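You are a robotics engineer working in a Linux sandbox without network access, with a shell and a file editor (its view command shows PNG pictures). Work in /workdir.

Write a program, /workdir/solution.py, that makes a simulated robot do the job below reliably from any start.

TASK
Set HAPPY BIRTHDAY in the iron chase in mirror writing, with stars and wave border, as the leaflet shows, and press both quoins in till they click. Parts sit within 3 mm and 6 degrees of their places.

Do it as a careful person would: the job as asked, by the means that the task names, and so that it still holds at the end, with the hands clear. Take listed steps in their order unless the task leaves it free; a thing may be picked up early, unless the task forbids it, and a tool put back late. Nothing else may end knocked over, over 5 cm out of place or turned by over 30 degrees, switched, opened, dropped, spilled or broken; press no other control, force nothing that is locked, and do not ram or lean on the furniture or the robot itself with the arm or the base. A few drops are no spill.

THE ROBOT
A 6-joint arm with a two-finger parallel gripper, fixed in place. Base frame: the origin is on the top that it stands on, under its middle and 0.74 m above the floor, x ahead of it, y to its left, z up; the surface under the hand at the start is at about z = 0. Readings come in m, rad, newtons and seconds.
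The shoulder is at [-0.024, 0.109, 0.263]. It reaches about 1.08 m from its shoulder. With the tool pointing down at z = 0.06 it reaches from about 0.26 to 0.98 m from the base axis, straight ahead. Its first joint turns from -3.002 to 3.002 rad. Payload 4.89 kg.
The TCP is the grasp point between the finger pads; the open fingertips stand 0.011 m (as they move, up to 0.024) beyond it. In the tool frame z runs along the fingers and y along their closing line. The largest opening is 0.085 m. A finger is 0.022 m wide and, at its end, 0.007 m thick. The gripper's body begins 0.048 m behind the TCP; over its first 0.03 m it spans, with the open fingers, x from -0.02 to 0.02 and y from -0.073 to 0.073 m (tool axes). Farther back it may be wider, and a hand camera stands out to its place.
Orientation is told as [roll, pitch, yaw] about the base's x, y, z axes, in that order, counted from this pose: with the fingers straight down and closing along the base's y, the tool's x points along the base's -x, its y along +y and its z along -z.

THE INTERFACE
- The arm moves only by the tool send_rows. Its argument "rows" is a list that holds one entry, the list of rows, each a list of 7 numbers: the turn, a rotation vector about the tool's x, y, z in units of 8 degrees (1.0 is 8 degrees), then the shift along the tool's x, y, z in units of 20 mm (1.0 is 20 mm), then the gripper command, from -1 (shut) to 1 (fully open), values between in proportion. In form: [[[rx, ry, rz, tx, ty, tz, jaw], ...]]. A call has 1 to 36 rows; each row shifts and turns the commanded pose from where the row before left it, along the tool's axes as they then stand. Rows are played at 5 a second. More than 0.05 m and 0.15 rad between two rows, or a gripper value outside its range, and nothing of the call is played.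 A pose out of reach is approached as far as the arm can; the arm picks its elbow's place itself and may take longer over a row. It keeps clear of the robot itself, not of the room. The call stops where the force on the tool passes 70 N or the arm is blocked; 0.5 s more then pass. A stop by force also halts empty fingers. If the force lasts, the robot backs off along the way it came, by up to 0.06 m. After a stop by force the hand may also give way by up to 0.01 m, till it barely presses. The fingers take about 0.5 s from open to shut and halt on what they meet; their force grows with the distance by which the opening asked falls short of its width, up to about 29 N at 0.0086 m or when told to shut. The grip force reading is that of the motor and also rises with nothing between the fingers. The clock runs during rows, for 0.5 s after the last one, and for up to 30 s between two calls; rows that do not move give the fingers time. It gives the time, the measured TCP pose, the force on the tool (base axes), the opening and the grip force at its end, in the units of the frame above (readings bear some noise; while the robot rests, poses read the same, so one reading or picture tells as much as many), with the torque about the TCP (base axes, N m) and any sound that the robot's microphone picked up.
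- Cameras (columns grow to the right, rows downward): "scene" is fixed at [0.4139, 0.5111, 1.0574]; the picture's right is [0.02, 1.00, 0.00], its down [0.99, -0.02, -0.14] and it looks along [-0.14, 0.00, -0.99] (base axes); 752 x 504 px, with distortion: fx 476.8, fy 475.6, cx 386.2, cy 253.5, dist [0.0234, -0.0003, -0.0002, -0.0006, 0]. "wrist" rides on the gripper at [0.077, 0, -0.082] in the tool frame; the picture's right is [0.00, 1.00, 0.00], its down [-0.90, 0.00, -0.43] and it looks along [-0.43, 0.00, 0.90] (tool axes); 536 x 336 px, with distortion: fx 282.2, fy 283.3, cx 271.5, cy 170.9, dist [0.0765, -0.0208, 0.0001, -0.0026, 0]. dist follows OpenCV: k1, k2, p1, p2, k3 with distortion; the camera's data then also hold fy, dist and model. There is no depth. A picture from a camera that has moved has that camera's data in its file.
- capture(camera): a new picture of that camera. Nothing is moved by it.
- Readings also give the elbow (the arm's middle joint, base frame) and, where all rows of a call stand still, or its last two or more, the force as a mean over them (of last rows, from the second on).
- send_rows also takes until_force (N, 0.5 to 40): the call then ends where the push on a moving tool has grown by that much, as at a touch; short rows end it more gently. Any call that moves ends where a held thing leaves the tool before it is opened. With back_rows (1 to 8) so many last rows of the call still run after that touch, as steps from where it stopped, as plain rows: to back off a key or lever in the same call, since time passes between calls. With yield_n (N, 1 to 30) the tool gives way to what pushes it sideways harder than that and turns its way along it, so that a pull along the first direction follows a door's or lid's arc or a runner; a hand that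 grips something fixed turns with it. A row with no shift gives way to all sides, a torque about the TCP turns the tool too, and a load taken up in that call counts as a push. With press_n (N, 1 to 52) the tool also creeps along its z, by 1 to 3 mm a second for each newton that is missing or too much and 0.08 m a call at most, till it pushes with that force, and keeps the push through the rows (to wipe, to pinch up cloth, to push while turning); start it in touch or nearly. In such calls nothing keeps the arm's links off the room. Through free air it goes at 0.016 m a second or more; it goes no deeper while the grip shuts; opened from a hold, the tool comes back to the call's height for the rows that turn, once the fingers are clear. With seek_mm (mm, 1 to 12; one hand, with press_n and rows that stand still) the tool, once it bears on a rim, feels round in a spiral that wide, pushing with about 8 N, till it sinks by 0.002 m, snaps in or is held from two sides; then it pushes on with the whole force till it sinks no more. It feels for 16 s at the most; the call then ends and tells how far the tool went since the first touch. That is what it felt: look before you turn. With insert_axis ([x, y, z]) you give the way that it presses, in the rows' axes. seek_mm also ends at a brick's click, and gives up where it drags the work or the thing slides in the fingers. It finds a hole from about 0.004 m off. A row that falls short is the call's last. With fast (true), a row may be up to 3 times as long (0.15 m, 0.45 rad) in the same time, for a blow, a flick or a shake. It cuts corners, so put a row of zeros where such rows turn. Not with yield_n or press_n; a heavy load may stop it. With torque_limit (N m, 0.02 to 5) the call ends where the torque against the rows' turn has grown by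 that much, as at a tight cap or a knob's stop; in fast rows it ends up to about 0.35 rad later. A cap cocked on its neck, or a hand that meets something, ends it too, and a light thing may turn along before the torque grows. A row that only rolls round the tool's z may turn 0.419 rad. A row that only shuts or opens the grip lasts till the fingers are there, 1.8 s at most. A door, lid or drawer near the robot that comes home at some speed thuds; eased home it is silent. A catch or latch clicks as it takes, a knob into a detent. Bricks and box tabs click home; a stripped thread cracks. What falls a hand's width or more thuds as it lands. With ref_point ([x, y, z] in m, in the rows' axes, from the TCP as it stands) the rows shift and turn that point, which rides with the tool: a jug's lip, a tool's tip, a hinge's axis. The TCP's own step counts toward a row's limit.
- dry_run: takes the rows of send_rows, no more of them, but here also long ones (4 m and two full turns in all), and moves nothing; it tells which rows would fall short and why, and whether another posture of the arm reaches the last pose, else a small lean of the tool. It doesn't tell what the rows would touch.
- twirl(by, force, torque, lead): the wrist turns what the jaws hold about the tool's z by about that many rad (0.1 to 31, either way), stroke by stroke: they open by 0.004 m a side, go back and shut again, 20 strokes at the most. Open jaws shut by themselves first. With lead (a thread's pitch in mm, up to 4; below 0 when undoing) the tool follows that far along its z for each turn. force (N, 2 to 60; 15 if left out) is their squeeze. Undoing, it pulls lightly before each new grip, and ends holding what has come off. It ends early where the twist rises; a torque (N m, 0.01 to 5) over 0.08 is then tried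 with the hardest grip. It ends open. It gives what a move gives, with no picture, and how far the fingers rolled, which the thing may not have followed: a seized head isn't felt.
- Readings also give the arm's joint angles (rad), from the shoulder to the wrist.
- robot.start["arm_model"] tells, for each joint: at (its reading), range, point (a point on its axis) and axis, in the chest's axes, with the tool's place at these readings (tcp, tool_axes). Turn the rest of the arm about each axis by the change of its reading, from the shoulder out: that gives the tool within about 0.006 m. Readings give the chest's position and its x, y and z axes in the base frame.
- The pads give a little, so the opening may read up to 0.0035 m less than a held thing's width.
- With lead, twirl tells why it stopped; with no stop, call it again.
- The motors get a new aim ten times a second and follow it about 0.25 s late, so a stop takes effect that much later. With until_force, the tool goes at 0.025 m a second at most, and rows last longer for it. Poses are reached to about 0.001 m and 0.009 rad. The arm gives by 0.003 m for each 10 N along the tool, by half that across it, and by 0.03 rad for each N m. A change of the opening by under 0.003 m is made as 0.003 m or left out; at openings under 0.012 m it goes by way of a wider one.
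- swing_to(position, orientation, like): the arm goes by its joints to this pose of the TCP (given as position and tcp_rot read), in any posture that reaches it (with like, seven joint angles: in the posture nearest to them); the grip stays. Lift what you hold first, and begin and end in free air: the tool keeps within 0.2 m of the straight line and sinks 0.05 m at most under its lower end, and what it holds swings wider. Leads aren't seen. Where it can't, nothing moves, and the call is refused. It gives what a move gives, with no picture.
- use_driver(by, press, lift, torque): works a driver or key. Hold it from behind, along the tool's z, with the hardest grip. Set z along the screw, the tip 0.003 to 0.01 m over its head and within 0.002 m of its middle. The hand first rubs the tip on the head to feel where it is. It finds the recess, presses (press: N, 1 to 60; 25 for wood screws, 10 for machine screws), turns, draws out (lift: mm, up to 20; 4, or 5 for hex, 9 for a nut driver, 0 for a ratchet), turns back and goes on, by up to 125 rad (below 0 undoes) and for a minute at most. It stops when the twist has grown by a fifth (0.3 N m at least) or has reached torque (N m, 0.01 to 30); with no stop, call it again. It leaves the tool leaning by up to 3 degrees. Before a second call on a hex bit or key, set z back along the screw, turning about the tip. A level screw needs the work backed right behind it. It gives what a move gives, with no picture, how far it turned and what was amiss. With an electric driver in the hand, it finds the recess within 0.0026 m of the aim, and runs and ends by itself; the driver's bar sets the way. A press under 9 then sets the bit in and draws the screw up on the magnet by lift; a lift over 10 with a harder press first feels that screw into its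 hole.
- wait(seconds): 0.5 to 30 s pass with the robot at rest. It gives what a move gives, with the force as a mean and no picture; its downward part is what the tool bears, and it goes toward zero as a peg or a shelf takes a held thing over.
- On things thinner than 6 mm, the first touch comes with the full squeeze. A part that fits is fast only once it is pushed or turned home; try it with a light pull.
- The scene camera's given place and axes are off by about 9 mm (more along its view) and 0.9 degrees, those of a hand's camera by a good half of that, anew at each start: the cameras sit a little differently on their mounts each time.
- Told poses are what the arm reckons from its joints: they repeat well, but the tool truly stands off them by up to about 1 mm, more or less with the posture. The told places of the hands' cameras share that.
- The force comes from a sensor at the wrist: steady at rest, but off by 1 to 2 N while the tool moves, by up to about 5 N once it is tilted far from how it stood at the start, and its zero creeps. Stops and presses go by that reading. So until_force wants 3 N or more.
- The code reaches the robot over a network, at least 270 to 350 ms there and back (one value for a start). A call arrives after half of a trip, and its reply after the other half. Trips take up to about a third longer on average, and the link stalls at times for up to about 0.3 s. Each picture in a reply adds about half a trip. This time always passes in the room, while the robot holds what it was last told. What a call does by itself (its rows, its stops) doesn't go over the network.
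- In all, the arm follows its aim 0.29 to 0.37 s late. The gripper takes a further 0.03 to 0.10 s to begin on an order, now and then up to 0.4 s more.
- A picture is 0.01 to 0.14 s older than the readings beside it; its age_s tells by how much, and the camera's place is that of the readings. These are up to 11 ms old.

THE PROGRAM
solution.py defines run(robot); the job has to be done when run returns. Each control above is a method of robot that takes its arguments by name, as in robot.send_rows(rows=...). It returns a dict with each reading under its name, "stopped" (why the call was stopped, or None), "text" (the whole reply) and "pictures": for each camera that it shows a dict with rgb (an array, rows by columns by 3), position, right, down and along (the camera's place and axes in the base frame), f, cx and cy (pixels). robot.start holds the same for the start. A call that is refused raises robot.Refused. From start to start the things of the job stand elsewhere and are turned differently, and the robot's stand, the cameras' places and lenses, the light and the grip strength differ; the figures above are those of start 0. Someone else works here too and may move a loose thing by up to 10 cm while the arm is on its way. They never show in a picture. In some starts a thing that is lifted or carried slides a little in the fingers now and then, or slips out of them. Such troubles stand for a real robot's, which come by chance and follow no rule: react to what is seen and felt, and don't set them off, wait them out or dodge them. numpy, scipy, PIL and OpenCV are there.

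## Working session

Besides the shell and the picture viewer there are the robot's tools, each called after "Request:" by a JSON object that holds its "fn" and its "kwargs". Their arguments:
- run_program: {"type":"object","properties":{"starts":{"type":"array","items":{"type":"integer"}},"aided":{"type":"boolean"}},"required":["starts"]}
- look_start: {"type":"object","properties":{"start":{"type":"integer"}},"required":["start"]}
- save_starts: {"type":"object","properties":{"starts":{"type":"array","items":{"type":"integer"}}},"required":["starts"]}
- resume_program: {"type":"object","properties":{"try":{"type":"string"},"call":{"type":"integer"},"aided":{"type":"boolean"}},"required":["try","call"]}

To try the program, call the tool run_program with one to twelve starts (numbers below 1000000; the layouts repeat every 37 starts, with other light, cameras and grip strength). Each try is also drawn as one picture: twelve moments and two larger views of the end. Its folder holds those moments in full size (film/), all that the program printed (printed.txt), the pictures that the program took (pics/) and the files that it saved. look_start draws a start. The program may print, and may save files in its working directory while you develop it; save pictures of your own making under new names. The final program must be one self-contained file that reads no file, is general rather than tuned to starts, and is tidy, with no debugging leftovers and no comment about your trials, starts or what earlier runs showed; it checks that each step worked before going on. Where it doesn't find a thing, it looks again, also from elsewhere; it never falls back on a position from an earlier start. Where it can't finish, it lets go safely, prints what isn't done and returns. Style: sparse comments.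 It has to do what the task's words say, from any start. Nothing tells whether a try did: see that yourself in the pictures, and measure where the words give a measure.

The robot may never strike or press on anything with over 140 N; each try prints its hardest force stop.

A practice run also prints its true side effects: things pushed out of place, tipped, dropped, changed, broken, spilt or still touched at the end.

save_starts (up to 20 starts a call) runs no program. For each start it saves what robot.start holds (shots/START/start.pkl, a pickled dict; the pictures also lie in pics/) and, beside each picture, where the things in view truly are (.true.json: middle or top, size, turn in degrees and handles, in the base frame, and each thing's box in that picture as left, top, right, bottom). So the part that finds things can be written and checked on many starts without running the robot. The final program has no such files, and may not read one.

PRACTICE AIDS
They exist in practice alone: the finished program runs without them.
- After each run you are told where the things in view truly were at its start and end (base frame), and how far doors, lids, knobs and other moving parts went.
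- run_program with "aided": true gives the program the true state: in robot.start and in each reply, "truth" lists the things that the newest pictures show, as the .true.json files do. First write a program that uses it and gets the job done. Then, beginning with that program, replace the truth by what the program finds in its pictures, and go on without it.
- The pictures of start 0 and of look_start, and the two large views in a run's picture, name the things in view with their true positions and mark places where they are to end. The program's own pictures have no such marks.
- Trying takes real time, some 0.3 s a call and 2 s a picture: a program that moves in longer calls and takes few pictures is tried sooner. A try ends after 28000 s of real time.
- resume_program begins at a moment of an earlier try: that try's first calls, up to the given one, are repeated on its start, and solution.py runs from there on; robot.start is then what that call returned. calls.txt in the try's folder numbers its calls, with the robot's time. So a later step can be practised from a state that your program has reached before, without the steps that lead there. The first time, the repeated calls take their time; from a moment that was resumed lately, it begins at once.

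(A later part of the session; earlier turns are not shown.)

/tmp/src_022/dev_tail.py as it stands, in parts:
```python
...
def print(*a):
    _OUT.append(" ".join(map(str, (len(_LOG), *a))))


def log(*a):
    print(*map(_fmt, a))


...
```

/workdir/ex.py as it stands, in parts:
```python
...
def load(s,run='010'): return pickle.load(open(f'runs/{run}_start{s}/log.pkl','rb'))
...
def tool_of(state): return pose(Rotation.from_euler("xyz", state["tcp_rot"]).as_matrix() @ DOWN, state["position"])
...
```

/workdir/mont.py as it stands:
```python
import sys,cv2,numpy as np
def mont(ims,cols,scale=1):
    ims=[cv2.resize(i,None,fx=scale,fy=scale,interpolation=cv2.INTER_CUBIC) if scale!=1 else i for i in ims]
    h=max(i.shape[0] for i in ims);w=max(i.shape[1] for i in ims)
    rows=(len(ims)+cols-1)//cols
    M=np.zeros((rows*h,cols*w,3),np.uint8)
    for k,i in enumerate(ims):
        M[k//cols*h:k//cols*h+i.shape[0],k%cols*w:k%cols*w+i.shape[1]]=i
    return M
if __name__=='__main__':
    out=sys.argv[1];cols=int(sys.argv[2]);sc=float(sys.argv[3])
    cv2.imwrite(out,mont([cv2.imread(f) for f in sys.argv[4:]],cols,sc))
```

```bash
cd /workdir && cat > t50.py <<'E'
import glob,re
from collections import Counter
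tot=Counter();sl=Counter()
for d in sorted(glob.glob('runs/0[12][0-9]_start*/out.txt')):
    if d[5:8]<'017':continue
    kind=None;ev=[];n=0
    for l in open(d):
        w=l.split()
        if len(w)>2 and w[1]=='confirm':kind=w[2] if w[2] in('quoin','wave') else 'block'
        if len(w)>2 and w[1]=='grip' and w[2]!='0.0m':tot[kind]+=1;n+=1
        if 'left the tool' in l:sl[kind]+=1;ev.append(f"{kind}#{n}r{(re.findall(r'row (.*?):',l) or ['-'])[0]}")
        if 'SLID' in l: ev.append(f'({kind}#{n})')
    if ev:print(d[5:-8],n,*ev)
print(tot,sl)
E
python3 t50.py
```

```text
017_start28 29 (block#14)
017_start31 28 quoin#26r4
017_start36 33 (block#3) (block#5)
017_start45 32 block#6r5 block#8r5
017_start6 23 (block#13)
018_start13 27 block#18r10
018_start15 32 (block#19) (block#25)
018_start6 28 block#5r7 (wave#20) (wave#21)
018_start9 9 block#5r4
020_start15 27 (block#22)
020_start2 31 block#11r4 (quoin#29)
020_start27 26 (quoin#24)
020_start9 27 quoin#25r4
022_start116 26 (block#13)
022_start123 25 (block#14) block#15r9 quoin#21r4
022_start132 29 block#2r4 wave#22r1
023_start155 25 (block#6)
023_start158 28 quoin#20r25 quoin#22r4 quoin#26r4
024_start199 27 block#9r21
024_start204 25 (block#15)
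024_start208 29 (block#8)
025_start251 22 (block#10) quoin#21r4 (quoin#22)
025_start256 33 block#1r13 quoin#28r7 quoin#30r4 quoin#32r4
025_start257 26 quoin#21r4
Counter({'block': 890, 'quoin': 190, 'wave': 66}) Counter({'quoin': 11, 'block': 10, 'wave': 1})
```

```bash
cd /workdir && export OMP_NUM_THREADS=1 && cat > t51.py <<'E'
exec(open('/workdir/ex.py').read())
for d in ('023_start158','025_start256','025_start251','025_start257','022_start123','020_start9','022_start132'):
    st,L=pickle.load(open(f'runs/{d}/log.pkl','rb'))
    G=[r['grip_force'] for n,k,r in L if n=='send_rows' and 0.033<r['opening']<0.035 and r['grip_force']>5]
    print(d,'grip',np.median(G))
    for i,(n,k,r) in enumerate(L):
        if n=='send_rows' and r['stopped'] and 'left the tool' in r['stopped']:
            p=[x for x in L[:i] if x[0]=='send_rows'][-1][2]
            print('  ',i,len(k['rows'][0]),r['stopped'][:18],'dt',round(r['time']-p['time'],1),'z',p['position'][2],r['position'][2],'tilt',round(-tool_of(r)[2,2],2),'open',p['opening'],r['opening'],'F',p['force'],r['force'],r.get('heard'))
E
python3 t51.py
```

```text
023_start158 grip 33.7
   351 25 stopped in row 25: dt 5.7 z 0.0949 0.0986 tilt 0.5 open 0.034 0.0 F [-0.5, 0.8, -0.3] [-1.8, 0.2, 0.7] None
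   393 4 stopped in row 4:  dt 2.0 z 0.1005 0.0924 tilt 1.0 open 0.034 0.0 F [0.2, -0.1, -0.8] [-0.9, -0.2, 0.1] None
   473 4 stopped in row 4:  dt 1.6 z 0.0453 0.1002 tilt 1.0 open 0.034 0.0 F [-0.7, -0.6, 0.2] [0.3, -1.2, 0.4] None
025_start256 grip 41.7
   74 16 stopped in row 13: dt 3.4 z 0.1004 0.0956 tilt 1.0 open 0.0339 0.0 F [0.3, -0.1, -0.8] [0.3, 0.3, -0.6] None
   493 12 stopped in row 7:  dt 2.1 z 0.0994 0.0957 tilt 1.0 open 0.0339 0.0 F [0.3, -0.1, -1.6] [0.7, 0.3, -0.2] None
   526 4 stopped in row 4:  dt 1.7 z 0.0375 0.0914 tilt 0.64 open 0.0339 0.0 F [1.7, -2.2, 0.7] [1.4, -1.9, -1.2] None
   563 4 stopped in row 4:  dt 1.6 z 0.0449 0.1001 tilt 1.0 open 0.0339 0.0 F [0.6, 0.2, 0.3] [0.4, -0.4, -0.4] None
025_start251 grip 42.7
   384 4 stopped in row 4:  dt 1.6 z 0.045 0.0998 tilt 1.0 open 0.034 0.0 F [-0.7, 0.5, 1.1] [-1.2, 0.3, -0.6] None
025_start257 grip 43.7
   387 4 stopped in row 4:  dt 1.8 z 0.0376 0.0923 tilt 1.0 open 0.0221 0.0 F [0.6, -0.2, 0.2] [-0.3, 0.0, -0.8] None
022_start123 grip 36.8
   288 9 stopped in row 9:  dt 2.8 z 0.0903 0.0937 tilt 0.94 open 0.0168 0.0 F [-0.2, 0.3, -1.0] [-1.9, -0.3, 1.5] None
   380 4 stopped in row 4:  dt 1.7 z 0.045 0.0993 tilt 1.0 open 0.0341 0.0 F [-0.8, 0.4, 0.9] [-0.4, 0.5, -0.4] None
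020_start9 grip 44.7
   442 4 stopped in row 4:  dt 1.7 z 0.0385 0.0931 tilt 0.87 open 0.0339 0.0 F [1.9, -0.4, 0.2] [1.2, 0.0, 0.0] None
022_start132 grip 20.9
   94 24 stopped in row 4:  dt 1.6 z 0.1011 0.0999 tilt 1.0 open 0.034 0.0 F [0.4, 0.0, 0.1] [0.9, -0.3, 0.8] None
   391 36 stopped in row 1:  dt 1.2 z 0.0942 0.0959 tilt 0.77 open 0.0144 0.0 F [2.5, -0.7, 1.1] [2.3, -0.9, 1.2] None
```

```bash
cd /workdir && rm -rf /tmp/src_logs && cp -r src /tmp/src_logs && cp -r src src_withlogs && sed -n 140,275p src/c_view.py; grep -n "log(\|\.note\|last_" src/[a-h]_*.py | grep -v "np.log\|with_last_joint" | cut -c1-110
```

```text
            edges.append((a - end, a + end, normals[i] + normals[i - 1], normals[i], normals[i - 1]))
            edges += [(a + s * end, b + s * end, normals[i] + s * EY, normals[i], s * EY) for s in (1, -1)]
        return cls(edges, spacing)

    @classmethod
    def of_box(cls, half, spacing):
        return cls.of_prism(rectangle(-half[0], half[0], -half[2], half[2]), 2 * half[1], spacing)

    @classmethod
    def of_figures(cls, figures, height, spacing, sunk=False):
        """The outlines of figures, flat or sunk into a top, that have their inside on the left."""
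        edges = []
        for figure in figures:
            V = np.c_[figure, np.full(len(figure), height)]
            for a, b in zip(V, np.roll(V, -1, 0)):
                outward = unit(np.cross(b - a, EZ))
                edges.append((a, b, outward, EZ, -outward * sunk))
        return cls(edges, spacing, 0.35)

    def visible(self, T, view, boxes=()):
        P, directions = apply(T, self.rows[:, 0]), self.rows[:, 1:] @ T[:3, :3].T
        facing = (directions[:, 2:] * unit(view.camera[:3, 3] - P)[:, None]).sum(-1)
        flat = ~self.rows[:, 4].any(1)
        keep = np.where(flat, facing[:, 0] > 0.3, (facing.prod(1) < 0) | (facing.min(1) > self.creases))
        keep &= view.sees(P, boxes)
        return P[keep], directions[keep, 0], directions[keep, 1]


def rectangle(x0, x1, y0, y1):
    return np.array([(x0, y0), (x1, y0), (x1, y1), (x0, y1)], float)


def edge_terms(view, image, outline, T, reach, faint, boxes=(), signed=True):
    """Offsets, weights and their slopes for a twist of the body about its middle and of the camera."""
    P, tangent, outward = outline.visible(T, view, boxes)
    if not len(P):
        return np.zeros(0), np.zeros(0), np.zeros((0, 12))
    offset, strength, g = view.match(image, P, tangent, outward, reach, signed)
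    weight = np.minimum(strength / faint, 1) ** 2 / (1 + (offset / (0.5 + 0.35 * reach)) ** 2) ** 2
    R, eye = view.camera[:3, :3], view.camera[:3, 3]
    return offset, weight, np.c_[np.cross(P - T[:3, 3], g), g, -np.cross(P - eye, g) @ R, -g @ R]


def unbiased(offset, weight, J):
    """Blur makes a closed outline look a little fat or thin; this takes that part out of its terms."""
    share = weight / (weight.sum() + 2)
    return offset - share @ offset, weight, J - share @ J


def nudged(T, x):
    return pose(twist(x)[:3, :3] @ T[:3, :3], T[:3, 3] + x[3:])


def departure(T, start):
    """The nudge that takes start to T."""
    return np.r_[Rotation.from_matrix(T[:3, :3] @ start[:3, :3].T).as_rotvec(), T[:3, 3] - start[:3, 3]]


def normal_equations(terms, slack=0.4 * MM):
    """One picture's least squares; its camera, in the last three columns, may be off by about slack."""
    offset, weight, J = (np.concatenate(column) for column in zip(*terms))
    H, b = J.T @ (J * weight[:, None]), J.T @ (weight * offset)
    K = H[:, -3:] @ inv(H[-3:, -3:] + np.eye(3) / slack ** 2)
    return H - K @ H[-3:], b - K @ b[-3:]


def mosaic(views, name, P, boxes=()):
    """What each view's map of that name shows at the points; NaN where it does not see them."""
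    return np.array([np.where(v.sees(P, boxes), v.pick(getattr(v, name), v.project(P)), np.nan) for v in views])


def mean_seen(stack):
    return np.nansum(stack, 0) / np.maximum(np.isfinite(stack).sum(0), 1)


class Body:
    """A rigid thing's pose, with the pictures that show it and the number and share of edge points found in them."""

    LOOSE = (0.3, 0.3, 0.3, 0.01, 0.01, 0.01)
    FLAT = (1e-5, 1e-5, 0.3, 0.02, 0.02, 1e-6)

    def __init__(self, T, half, views=()):
        self.pose, self.half, self.views = T, half, list(views)
        self.flat, self.support, self.edges = False, 0.0, 0.0

    @property
    def place(self):
        return self.pose[:3, 3]

    @property
    def box(self):
        return self.pose, self.half

    def terms(self, view, reach, boxes):
        raise NotImplementedError

    def fit(self, reaches, spread=None, axes=np.eye(3), boxes=()):
        """Draws the model onto the edges; spread tells how far it may turn about and shift along the axes."""
        root = np.kron(np.eye(2), axes) / (spread or (self.FLAT if self.flat else self.LOOSE))
        start, stiffness = self.pose, root @ root.T
        for reach in reaches:
            H, b, weights = stiffness, -stiffness @ departure(self.pose, start), np.zeros(0)
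            for view in self.views:
                terms = self.terms(view, reach, boxes)
                dH, db = normal_equations(terms, 0.4 * MM if len(self.views) > 1 else 1e-6)
                H, b, weights = H + dH[:6, :6], b + db[:6], np.r_[weights, terms[-1][1]]
            self.pose = nudged(self.pose, np.linalg.solve(H, b))
            self.support, self.edges = weights.sum(), weights.sum() / max(len(weights), 25)
        return self


def calibrate(views, optics, bodies, reaches):
    """Fits the bodies and the camera's mount together."""
    spread = [s for body in bodies for s in (body.FLAT if body.flat else body.LOOSE)] + [0.01] * 3 + [0.005] * 3
    stiffness, n = 1 / np.square(spread), 6 * len(bodies)
    for reach in reaches:
        H, b = np.diag(stiffness), -stiffness * np.r_[np.zeros(n), untwist(optics.error)]
        for view in views:
            terms = []
            for k, body in enumerate(bodies):
                if view in body.views:
                    for offset, weight, J in body.terms(view, reach, [other.box for other in bodies[k + 1:k + 2]]):
                        terms.append((offset, weight, np.c_[np.kron(np.eye(len(bodies))[k], J[:, :6]), J[:, 6:]]))
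            dH, db = normal_equations(terms)
            H, b = H + dH / max(reach / 4, 1) ** 2, b + db / max(reach / 4, 1) ** 2
        x = np.linalg.solve(H, b)
        optics.error = optics.error @ twist(x[n:])
        for body, nudge in zip(bodies, x.reshape(-1, 6)):
            body.pose = nudged(body.pose, nudge)


src/b_arm.py:284:            log("short", miss)
src/b_arm.py:292:        log("BACK OUT", self.state["text"][:400], np.array(self.state["joint angles"]).tolist
src/f_world.py:115:        best.note = sorted([float(round(s, 2)) for s, _ in ranking])[::-1]
src/f_world.py:275:                self.last_chase = np.array([chase.edges, ends, 0]) / 10
src/f_world.py:279:        self.last_chase[2] = max(fits, key=lambda fit: fit[0])[0] / 10
src/f_world.py:295:        self.last_seen = seen
src/f_world.py:310:        self.last_seen, self.last_miss = seen, miss
src/f_world.py:321:        log("closely", slot.kind.name, verdict, self.last_seen, self.last_miss)
src/f_world.py:332:            log("MISREAD", part, read)
src/h_job.py:59:        log("confirm", part.kind.name, ok, bench.last_seen, untwist(inv(planned) @ bench.last_
src/h_job.py:75:        log("grip", arm.opening, grasp.width, untwist(inv(goal) @ arm.tool))
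src/h_job.py:99:        log("inspect", seen.shown(), seen, slid)
src/h_job.py:102:            log("SLID")
src/h_job.py:128:        log("staged", part, part and part.up, untwist(inv(landing) @ T))
src/h_job.py:145:        log("pushed", hit, way)
src/h_job.py:171:                log("sink", force, hit, self.offset(slot, point), arm.state["force"])
src/h_job.py:174:            log("seek", str(arm.state["stopped"])[:40], self.offset(slot, point))
src/h_job.py:184:            log("slide", hit, self.offset(slot), np.round(self.arm.state["force"] @ self.benc
src/h_job.py:194:        log("level", hit, self.offset(slot), arm.state["moment"])
src/h_job.py:197:            log("down", self.offset(slot), arm.state["moment"])
src/h_job.py:224:        log("chase", bench.last_chase, untwist(inv(before) @ bench.chase.pose))
src/h_job.py:227:        log("brink", bool(arm.state["stopped"]), self.offset(slot, toe), "bias", float(bias))
src/h_job.py:254:        log("seated", part.kind.name, ok, bench.last_seen, bench.last_miss, bench.last_chase)
src/h_job.py:276:            log("press", force, apply(inv(bench.chase.pose @ slot.seat), apply(arm.tool, EZ *
src/h_job.py:293:                log("shove", part, part.pose[2, :3], apply(inv(self.bench.board.pose), part.p
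src/h_job.py:310:        log("shift", mover, mover.pose[2, :3], apply(inv(self.bench.board.pose), mover.place)
src/h_job.py:347:                        log("ADOPTED", part)
src/h_job.py:390:            log("part", part, apply(inv(self.bench.board.pose), part.place), part.pose[2, :3]
src/h_job.py:407:                log("trouble", self.arm.state["time"], "" if isinstance(trouble, Trouble) els
src/h_job.py:432:                    log("final", slot.kind.name, bench.last_seen, bench.last_miss)
```

```bash
cd /workdir && ls && wc -l src/*.py && cat build.sh && cat src/dev_tail.py
```

```text
__pycache__
benches.pkl
board1.py
boards.pkl
build.sh
cal0.pkl
cal10.pkl
cal_3.pkl
cal_b.pkl
cal_l.pkl
calls.py
dev.py
ex.py
exp_lib.py
faces.pkl
fit1.py
glyph.pkl
letters.pkl
mont.py
o1.txt
o2.txt
pics
rp.py
runs
sh.py
shots
solution.py
src
src_withlogs
start0
stats.py
sub.py
t1.py
t10.py
t11.py
t12.py
t13.py
t14.py
t15.py
t16.py
t17.py
t18.py
t19.py
t2.py
t20.py
t21.py
t22.py
t23.py
t24.py
t25.py
t26.py
t27.py
t28.py
t29.py
t3.py
t30.py
t31.py
t32.py
t33.py
t34.py
t35.py
t36.py
t37.py
t38.py
t39.py
t4.py
t40.py
t41.py
t42.py
t43.py
t44.py
t45.py
t46.py
t47.py
t48.py
t49.py
t5.py
t50.py
t51.py
t6.py
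t7.py
t8.py
t9.py
t_cal.py
t_glyph.py
t_id.py
t_plan.py
t_plan2.py
tr.sh
und.py
v
    85 src/a_base.py
   301 src/b_arm.py
   270 src/c_view.py
   153 src/d_bench.py
    60 src/dev_tail.py
   175 src/e_parts.py
    67 src/exp_data.py
    27 src/exp_dry.py
    33 src/exp_head.py
    23 src/exp_shelf.py
    59 src/exp_survey.py
   378 src/f_world.py
   262 src/g_plan.py
   446 src/h_job.py
  2339 total
#!/bin/bash
cd /workdir; cat src/?_*.py > solution.py
[ "$1" = dev ] && cat src/dev_tail.py >> solution.py
python3 -m py_compile solution.py


# ---- development wrapper ----
import pickle, time, traceback
np.set_printoptions(precision=1, suppress=True, linewidth=200)
_job = run
_LOG = []


def _fmt(x):
    if isinstance(x, Part):
        like = f" L{x.likeness():.2f}" if x.kind.glyph and x.views else ""
        return f"<{x.kind.name}{round(x.half[0]*2e3) if x.kind.name=='?' else ''} e{x.edges:.2f}{like} v{len(x.views)}{' sure'*bool(x.sure)}{' flat'*bool(x.flat)} {getattr(x,'note',[])[:4] or ''}>"
    if isinstance(x, np.ndarray):
        return str(x * 1e3) if np.abs(x).max() < 1.01 else str(x)
    if isinstance(x, float):
        return f"{x*1e3:.1f}m" if abs(x) < 0.1 else f"{x:.2f}"
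    return str(x)


_OUT = []
_print = print


def print(*a):
    _OUT.append(" ".join(map(str, (len(_LOG), *a))))


def log(*a):
    print(*map(_fmt, a))


class _Spy:
    def __init__(self, robot):
        self._r, self.start, self.Refused = robot, robot.start, robot.Refused

    def __getattr__(self, name):
        def call(**k):
            r = getattr(self._r, name)(**k)
            _LOG.append((name, k, r))
            if r.get("heard"):
                log("HEARD", r["heard"])
            return r
        return call


def run(robot):
    t0 = time.process_time()
    try:
        _job(_Spy(robot))
    except Exception:
        print(traceback.format_exc())
    print("time", [r["time"] for *_, r in _LOG if "time" in r][-1], "cpu", round(time.process_time() - t0), "calls", len(_LOG), "pictures", sum(n == "capture" for n, *_ in _LOG))
    open("out.txt", "w").write("\n".join(_OUT))
    _print(sum("Looking again" in x for x in _OUT), "troubles;", *_OUT[-2:])
    if type(robot).__name__ != "Replay":
        for _, _, r in _LOG:
            for p in r.get("pictures", {}).values():
                p.pop("rgb")
        pickle.dump((robot.start, _LOG), open("log.pkl", "wb"))
```

```bash
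cd /workdir && cat src/a_base.py src/b_arm.py
```

```text
"""Sets HAPPY BIRTHDAY in the chase, with stars and wave border, and locks it with both quoins."""
from functools import cache, cached_property
from heapq import merge
from itertools import islice

import cv2
import numpy as np
from scipy.ndimage import gaussian_filter1d, map_coordinates, minimum_filter1d
from scipy.spatial.transform import Rotation

MM = 1e-3
DEG = np.pi / 180
EX, EY, EZ = np.eye(3)
DOWN = np.diag([-1.0, 1.0, -1.0])
inv = np.linalg.inv
norm = np.linalg.norm

BOARD_HALF = np.array([370, 145, 4.5]) * MM
CHASE_HALF = np.array([100.6, 84, 9.5]) * MM
LEAFLET_SLOPE = 60 * DEG
TRAVEL_FLOOR = 0.05


class Trouble(Exception):
    """A step did not work out."""


def turn(axis, angle):
    return Rotation.from_rotvec(np.asarray(axis, float) * angle).as_matrix()


def pose(R=np.eye(3), p=(0, 0, 0)):
    T = np.eye(4)
    T[:3, :3], T[:3, 3] = R, p
    return T


HALF_TURN = pose(turn(EZ, np.pi))


def shifted(T, d):
    return pose(T[:3, :3], T[:3, 3] + d)


def twist(x):
    return pose(Rotation.from_rotvec(x[:3]).as_matrix(), x[3:])


def untwist(T):
    return np.r_[Rotation.from_matrix(T[:3, :3]).as_rotvec(), T[:3, 3]]


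def apply(T, P):
    return np.asarray(P) @ T[:3, :3].T + T[:3, 3]


def unit(v):
    return v / np.maximum(norm(v, axis=-1, keepdims=True), 1e-12)


def align(a, b):
    """The least rotation that takes direction a to direction b."""
    axis = np.cross(a + 1e-9 * EX, b)
    return turn(unit(axis), np.arctan2(norm(axis), a @ b))


def lattice(*axes):
    return np.stack(np.meshgrid(*axes, indexing="ij"), -1).reshape(-1, len(axes))


def corners(half):
    return lattice(*[(-h, h) for h in half])


def box(low, high, frame=np.eye(4)):
    """A box as the pose of its middle and its half sizes."""
    return frame @ pose(p=np.add(low, high) / 2), np.subtract(high, low) / 2


def box_distance(body, P):
    T, half = body
    d = np.abs((P - T[:3, 3]) @ T[:3, :3]) - half
    return norm(np.maximum(d, 0), axis=-1) + np.minimum(d.max(-1), 0)


def fingertip(opening):
    """How far the fingertips stand beyond the TCP."""
    return np.sqrt(0.0575 ** 2 - (opening / 2 - 0.0057) ** 2) - 0.033


def hand_balls(opening):
    """The hand as balls (x, y, z, radius) in the tool frame; the camera comes last."""
    y, z = opening / 2 / MM, fingertip(opening) / MM
    finger = np.vstack([
        lattice(np.linspace(-11, 11, 5), (y, y + 7), (z, z - 6), (0,)),
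        lattice((-7.5, 0, 7.5), (y + 3.5,), z - np.array([4, 10, 16, 23, 30]), (3.7,)),
        *[lattice((-7.5, 0, 7.5), (y + 2.8 + back / 2,), (z - back,), (3.7,)) for back in (9, 16, 23, 30, 37)],
        lattice((-7, 7), (y + 9,), (z - 37,), (7,)),
        lattice((-12, 12), (y + 8,), (z - 46,), (8,)),
        lattice((-8, 8), (y + 25,), (z - 51,), (8,)),
        lattice((-6, 6), (y / 2 + 43,), (z / 2 - 61,), (9,)),
        lattice((-6, 6), (60,), (-73 - y / 3,), (10,)),
        lattice((-8, 8), (y / 2 + 14,), (z / 2 - 62,), (13,))])
    body = np.vstack([
        lattice((0,), (-22, 0, 22), (-78,), (24,)),
        lattice((0,), (0,), (-115, -145, -175, -205), (43,)),
        lattice((-43,), (-7, 7), (-90, -108), (13,)),
        [(55, 0, -108, 12), (82, 0, -93, 25)]])
    return np.vstack([finger, finger * (1, -1, 1, 1), body]) * MM


class Kinematics:
    """Closed-form model of the arm in its elbow-up posture."""

    WRIST, FOREARM, UPPER_ARM = np.s_[:7], np.s_[4:14], np.s_[14:22]
    RADII = np.array([54, 60] + [50] * 5 + [46] * 4 + [58] * 3 + [62] * 8 + [22] * 10 + [93] * 2 + [53] * 2) * MM

    def __init__(self, start):
        model = start["arm_model"]
        point, side = np.array(model["point"]), np.array(model["axis"][1])
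        tool_z = np.array(model["tool_axes"])[2]
        self.origin = start["chest position"] + point[0]
        self.upper = norm(np.cross(point[3] - point[1], side))
        self.fore = norm(np.cross(point[4] - point[3], side))
        self.offset = (point[6] - point[0]) @ side
        self.neck = norm(np.cross(point[5] - point[6], tool_z))
        self.hand = (model["tcp"] - point[5]) @ tool_z
        self.limits = np.delete(model["range"], 2, 0) + [
            (0.1, -0.1), (0.1, -0.1), (0.25, -0.1), (0.1, -0.1), (3.4, -0.3), (0.06, -0.06)]

    def solve(self, T):
        """Joint angles, whether they are allowed, and the links as balls, for a stack of poses."""
        z = T[:, :3, 2]
        wrist = T[:, :3, 3] - self.hand * z - self.origin
        reach = np.hypot(wrist[:, 0], wrist[:, 1])
        q1 = np.arctan2(wrist[:, 1], wrist[:, 0]) - np.arcsin(np.minimum(self.offset / reach, 1))
        ahead = np.c_[np.cos(q1), np.sin(q1), 0 * q1]
        side = np.cross(EZ, ahead)
        neck = unit(np.cross(side, z))
        knuckle = wrist + self.neck * neck - self.offset * side
        r, h = (knuckle * ahead).sum(1), knuckle[:, 2]
        bend = (r * r + h * h - self.upper ** 2 - self.fore ** 2) / (2 * self.upper * self.fore)
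        q3 = np.arccos(np.clip(bend, -1, 1))
        q2 = np.arctan2(r, h) - np.arctan2(self.fore * np.sin(q3), self.upper + self.fore * np.cos(q3))
        q4 = q2 + q3 - np.arctan2(neck[:, 2], -(neck * ahead).sum(1))
        q5 = np.arccos(np.clip((side * z).sum(1), -1, 1))
        q6 = np.arctan2(-(T[:, :3, 1] * neck).sum(1), (T[:, :3, 0] * neck).sum(1))
        q = np.c_[q1, q2, q3, q4, q5, q6]
        allowed = ((q > self.limits[:, 0]) & (q < self.limits[:, 1])).all(1) & (r > 0.08)
        elbow = self.upper * (ahead * np.sin(q2)[:, None] + EZ * np.cos(q2)[:, None])
        links = [wrist, wrist - 0.02 * z, wrist + 0.05 * neck]
        links += [knuckle + s * side for s in (self.offset, 0.09, 0.04, -0.01)]
        links += [knuckle + s * (elbow - knuckle) for s in (0.15, 0.35, 0.55, 0.75, 0.88, 1)]
        links += [elbow + 0.07 * side] + [s * elbow + 0.145 * side for s in (0, 0.2, 0.4, 0.6, 0.7, 0.8, 0.9, 1)]
        links += [elbow + 0.205 * side + 0.04 * (ahead * np.cos(a) + EZ * np.sin(a)) for a in np.arange(10) * 36 * DEG]
        links += [s * elbow + 0.149 * side for s in (0.89, 0.97)]
        links += [s * elbow + 0.184 * side + 0.022 * unit(np.cross(side, elbow)) for s in (0.875, 1)]
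        return q, allowed, np.stack(links, 1) + self.origin

    def forward(self, q):
        """The tool's poses for a stack of joint angles."""
        q1, q2, q3, q4, q5, q6 = q.T[..., None]
        ahead = EX * np.cos(q1) + EY * np.sin(q1)
        side = np.cross(EZ, ahead)
        knuckle = sum(length * (ahead * np.sin(a) + EZ * np.cos(a)) for length, a in ((self.upper, q2), (self.fore, q2 + q3)))
        neck = EZ * np.sin(q2 + q3 - q4) - ahead * np.cos(q2 + q3 - q4)
        z = side * np.cos(q5) + np.cross(neck, side) * np.sin(q5)
        x = neck * np.cos(q6) + np.cross(z, neck) * np.sin(q6)
        T = np.tile(np.eye(4), (len(q), 1, 1))
        T[:, :3] = np.stack([x, np.cross(z, x), z, self.origin + knuckle + self.offset * side - self.neck * neck + self.hand * z], -1)
        return T

    def with_last_joint(self, T, q6):
        now = self.solve(T)[0][:, 5]
        return T @ np.array([pose(turn(EZ, a)) for a in q6 - now])


class Arm:
    """Moves the hand, and keeps it and the links off the stand and the boxes in self.room."""

    STAND = [box((-0.13, -0.226, 0), (0.156, 0.116, 0.106)), box((-0.125, -0.217, 0), (-0.051, -0.143, 1))]

    def __init__(self, robot):
        self.robot, self.state = robot, robot.start
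        self.model = Kinematics(robot.start)
        self.aim = self.tool
        self.jaw = self.opening
        self.load = np.zeros((0, 4))
        self.room, self.shunned, self.clicks = [], [], 0

    @property
    def tool(self):
        return pose(Rotation.from_euler("xyz", self.state["tcp_rot"]).as_matrix() @ DOWN, self.state["position"])

    @property
    def opening(self):
        return self.state["opening"]

    @property
    def give(self):
        """How far the force on the tool bends it away from its commanded place."""
        R = self.tool[:3, :3]
        return R @ (self.state["force"] @ R * (0.15, 0.15, 0.3)) * MM

    def follow(self, path, jaw=None, **options):
        """Plays the poses as rows; gives the reason for a stop, or None."""
        if jaw is not None:
            self.jaw = jaw
        command = float(np.clip(self.jaw / 0.0425 - 1, -1, 1))
        for i in range(0, len(path), 36):
            chain = [self.aim, *path[i:i + 36]]
            steps = [untwist(inv(a) @ b) for a, b in zip(chain, chain[1:])]
            rows = [[*map(float, s[:3] / (8 * DEG)), *map(float, s[3:] / 0.02), command] for s in steps]
            self.state = self.robot.send_rows(rows=[rows], **options)
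            self.clicks += any(sound in str(self.state.get("heard")) for sound in ("snap", "click"))
            stopped = self.state["stopped"] or ("out of reach" if "out of reach" in self.state["text"] else None)
            if stopped and "row's line" in stopped:
                self.aim = self.nearest_on(chain)
            elif stopped:
                self.aim = self.tool
            else:
                self.aim = shifted(self.tool, -self.give) if "press_n" in options else chain[-1]
            if "leant on" in self.state["text"]:
                self.room[1:] = [(T, half + 0.004) for T, half in self.room[1:]]
                stopped = "the arm was blocked"
            if stopped:
                return stopped
        return None

    def nearest_on(self, chain):
        here, spots = self.tool[:3, 3], []
        for a, b in zip(chain, chain[1:]):
            d = b[:3, 3] - a[:3, 3]
            spots.append(shifted(a, d * np.clip((here - a[:3, 3]) @ d / max(d @ d, 1e-12), 0, 1)))
        return min(spots, key=lambda T: norm(T[:3, 3] - here))

    @staticmethod
    def line(start, end, step=0.03):
        spin = Rotation.from_matrix(start[:3, :3].T @ end[:3, :3]).as_rotvec()
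        d = end[:3, 3] - start[:3, 3]
        n = int(max(norm(d) / step, norm(spin) / 0.13)) + 1
        return [pose(start[:3, :3] @ turn(spin, s), start[:3, 3] + d * s) for s in np.arange(1, n + 1) / n]

    def move(self, goal, step=0.03, jaw=None, **options):
        return self.follow(self.line(self.aim, goal, step), jaw, **options)

    def grip(self, opening):
        self.follow([self.aim] * 2, opening)

    def clearance(self, poses, opening, boxes=(), floor=0.0, load=None):
        """The least gap of hand, load and links to their surroundings for each pose; -1 out of reach."""
        poses, model = np.asarray(poses), self.model
        q, allowed, links = model.solve(poses)
        balls = hand_balls(opening) if load is None else np.vstack([load, hand_balls(opening)])
        gap = np.full(len(poses), -1.0)
        if not allowed.any():
            return gap
        poses, q, links = poses[allowed], q[allowed], links[allowed]
        hand = balls[:, :3] @ poses[:, :3, :3].transpose(0, 2, 1) + poses[:, None, :3, 3]
        P, radius = np.concatenate([hand, links], 1), np.r_[balls[:, 3], model.RADII]
        gaps = [(P[..., 2] - radius).min(1) - floor]
        low, high = P.min(0) - radius[:, None] - 0.03, P.max(0) + radius[:, None] + 0.03
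        for T, half in [*self.STAND, *self.room, *boxes]:
            extent = np.abs(T[:3, :3]) @ half
            near = ((low < T[:3, 3] + extent) & (high > T[:3, 3] - extent)).all(1)
            if near.any():
                gaps.append((box_distance((T, half), P[:, near]) - radius[near]).min(1))
        end = np.s_[len(balls) - 13:len(balls) + model.WRIST.stop]
        gaps.append((norm(P[:, :end.stop, :2] - model.origin[:2], axis=-1) - radius[:end.stop]).min(1) - 0.07)
        for mine, others in ((np.s_[len(balls) - 1:len(balls)], model.FOREARM), (end, model.UPPER_ARM)):
            apart = norm(P[:, mine, None] - links[:, None, others], axis=-1) - radius[mine, None] - model.RADII[others]
            gaps.append(apart.min((1, 2)))
        gaps += [0.2 * (norm(q - failed, axis=1) - 0.08) for failed in self.shunned]
        gap[allowed] = np.min(gaps, 0)
        return gap

    def shun(self, T):
        """Keeps later plans away from a pose that did not work out."""
        self.shunned.append(self.model.solve(T[None])[0][0])

    def sweep(self, start, end):
        """A path round the base on which the last joint turns evenly and so stays in its range."""
        q6 = self.model.solve(np.array([start, end]))[0][:, 5]
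        a, b = (T[:3, 3] - self.model.origin * (1, 1, 0) for T in (start, end))
        tilt = Rotation.from_matrix(align(start[:3, 2], end[:3, 2])).as_rotvec()
        n = int(max(norm(b - a) / 0.04, np.hypot(norm(tilt), q6[1] - q6[0]) / 0.13)) + 1
        while True:
            s = np.arange(n + 1)[:, None] / n
            places = a + (b - a) * s
            places[:, :2] = unit(places[:, :2]) * (norm(a[:2]) * (1 - s) + norm(b[:2]) * s) + self.model.origin[:2]
            path = np.array([pose(turn(tilt, t) @ start[:3, :3], p) for t, p in zip(s, places)])
            path = self.model.with_last_joint(path, q6[0] + (q6[1] - q6[0]) * s[:, 0])
            steps = np.array([untwist(inv(p) @ q) for p, q in zip(path, path[1:])])
            excess = max(norm(steps[:, :3], axis=1).max() / 0.145, norm(steps[:, 3:], axis=1).max() / 0.045)
            if excess < 1 or n > 200:
                return list(path[1:])
            n = int(n * min(excess, 2)) + 1

    def swing(self, a, b):
        """A path on which all joints turn evenly."""
        n = int(np.abs(b - a) @ (1, 1, 1, 1, 1, 1) / 0.14 + np.abs(b - a) @ (1, 0.9, 0.5, 0.3, 0.3, 0) / 0.06) + 1
        return list(self.model.forward(np.linspace(a, b, n + 1)[1:]))

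    def explore(self, goal, passable):
        """Grows trees of joint angles from both ends till they meet; gives the shortened path, or None."""
        chance, ends = np.random.default_rng(len(self.shunned)), self.model.solve(np.array([self.aim, goal]))[0]
        low, high = np.clip([ends.min(0) - 0.7, ends.max(0) + 0.7], *self.model.limits.T)
        trees = [[[q]] for q in ends]

        def linked(a, b):
            path = np.array([self.model.forward(a[None])[0], *self.swing(a, b)])
            return np.abs(np.diff(self.model.solve(path)[0], axis=0)).max() < 0.2 and passable(path)

        def nearest(tree, q):
            return min(tree, key=lambda branch: norm(branch[-1] - q))

        for k in range(500):
            wish = chance.uniform(low, high)
            branch = nearest(trees[k % 2], wish)
            q = branch[-1] + (wish - branch[-1]) * min(chance.uniform(0.1, 0.8) / norm(wish - branch[-1]), 1)
            if not linked(branch[-1], q):
                continue
            trees[k % 2].append([*branch, q])
            head, tail = (nearest(tree, q) for tree in trees)
            if linked(head[-1], tail[-1]):
                stops, path = head + tail[::-1], []
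                while len(stops) > 1:
                    far = next((i for i in range(len(stops) - 1, 1, -1) if linked(stops[0], stops[i])), 1)
                    path, stops = path + self.swing(stops[0], stops[far]), stops[far:]
                return path
        return None

    def route(self, goal, boxes=()):
        opening = max(self.opening, self.jaw)
        needed = min(0.008, self.clearance([goal], opening, boxes, TRAVEL_FLOOR, self.load)[0] - 0.001)

        def passable(path):
            """Free all along, or getting freer and freer from a tight start."""
            gap = self.clearance(path, opening, boxes, TRAVEL_FLOOR, self.load)
            return gap[-1] > -1 and (gap > np.minimum(np.maximum.accumulate(gap) - 0.0005, needed)).all()

        if needed > -1:
            for rise in (0, 0.015, 0.04, 0.09):
                stops = [self.aim, *[shifted(T, EZ * rise) for T in (self.aim, goal) if rise], goal]
                path = [T for a, b in zip(stops, stops[1:]) for T in self.sweep(a, b)]
                if passable([self.aim, *path]):
                    return path
            path = self.explore(goal, passable)
            if path:
                return path
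        self.shun(goal)
        raise Trouble("no free path")

    def travel(self, goal, boxes=(), jaw=None):
        """Goes through free air; there the commanded pose is the measured one, whatever earlier pushes left."""
        if jaw is not None:
            self.jaw = jaw
        for _ in range(3):
            path = [self.aim, *self.route(goal, boxes)]
            stopped = self.follow(path[1:])
            if stopped:
                if "left the tool" not in stopped:
                    self.back_out(path)
                raise Trouble(stopped)
            miss = untwist(inv(self.aim) @ self.tool)
            if norm(miss[3:]) < 0.003:
                self.aim = self.aim @ twist(0.15 * miss)
                return
            log("short", miss)
            self.follow([self.aim] * 2)
            self.aim = self.tool
        raise Trouble("the arm fell short")

    def back_out(self, path):
        """Goes a little way back along a path on which the arm was stopped."""
        k = np.argmin([norm(untwist(inv(T) @ self.tool) * (0.3, 0.3, 0.3, 1, 1, 1)) for T in path])
        log("BACK OUT", self.state["text"][:400], np.array(self.state["joint angles"]).tolist())
        self.shun(path[min(k + 1, len(path) - 1)])
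        self.follow(self.line(self.aim, path[max(k - 1, 0)]) + path[max(k - 3, 0):max(k - 1, 0)][::-1])

    def effort(self, poses):
        """Roughly the seconds that it takes to get to each pose."""
        q = self.model.solve(np.array([self.aim, *poses]))[0]
        return (np.abs(q[1:] - q[0]) * (2, 1, 1, 1.2, 1.2, 1.4)).max(1)
```

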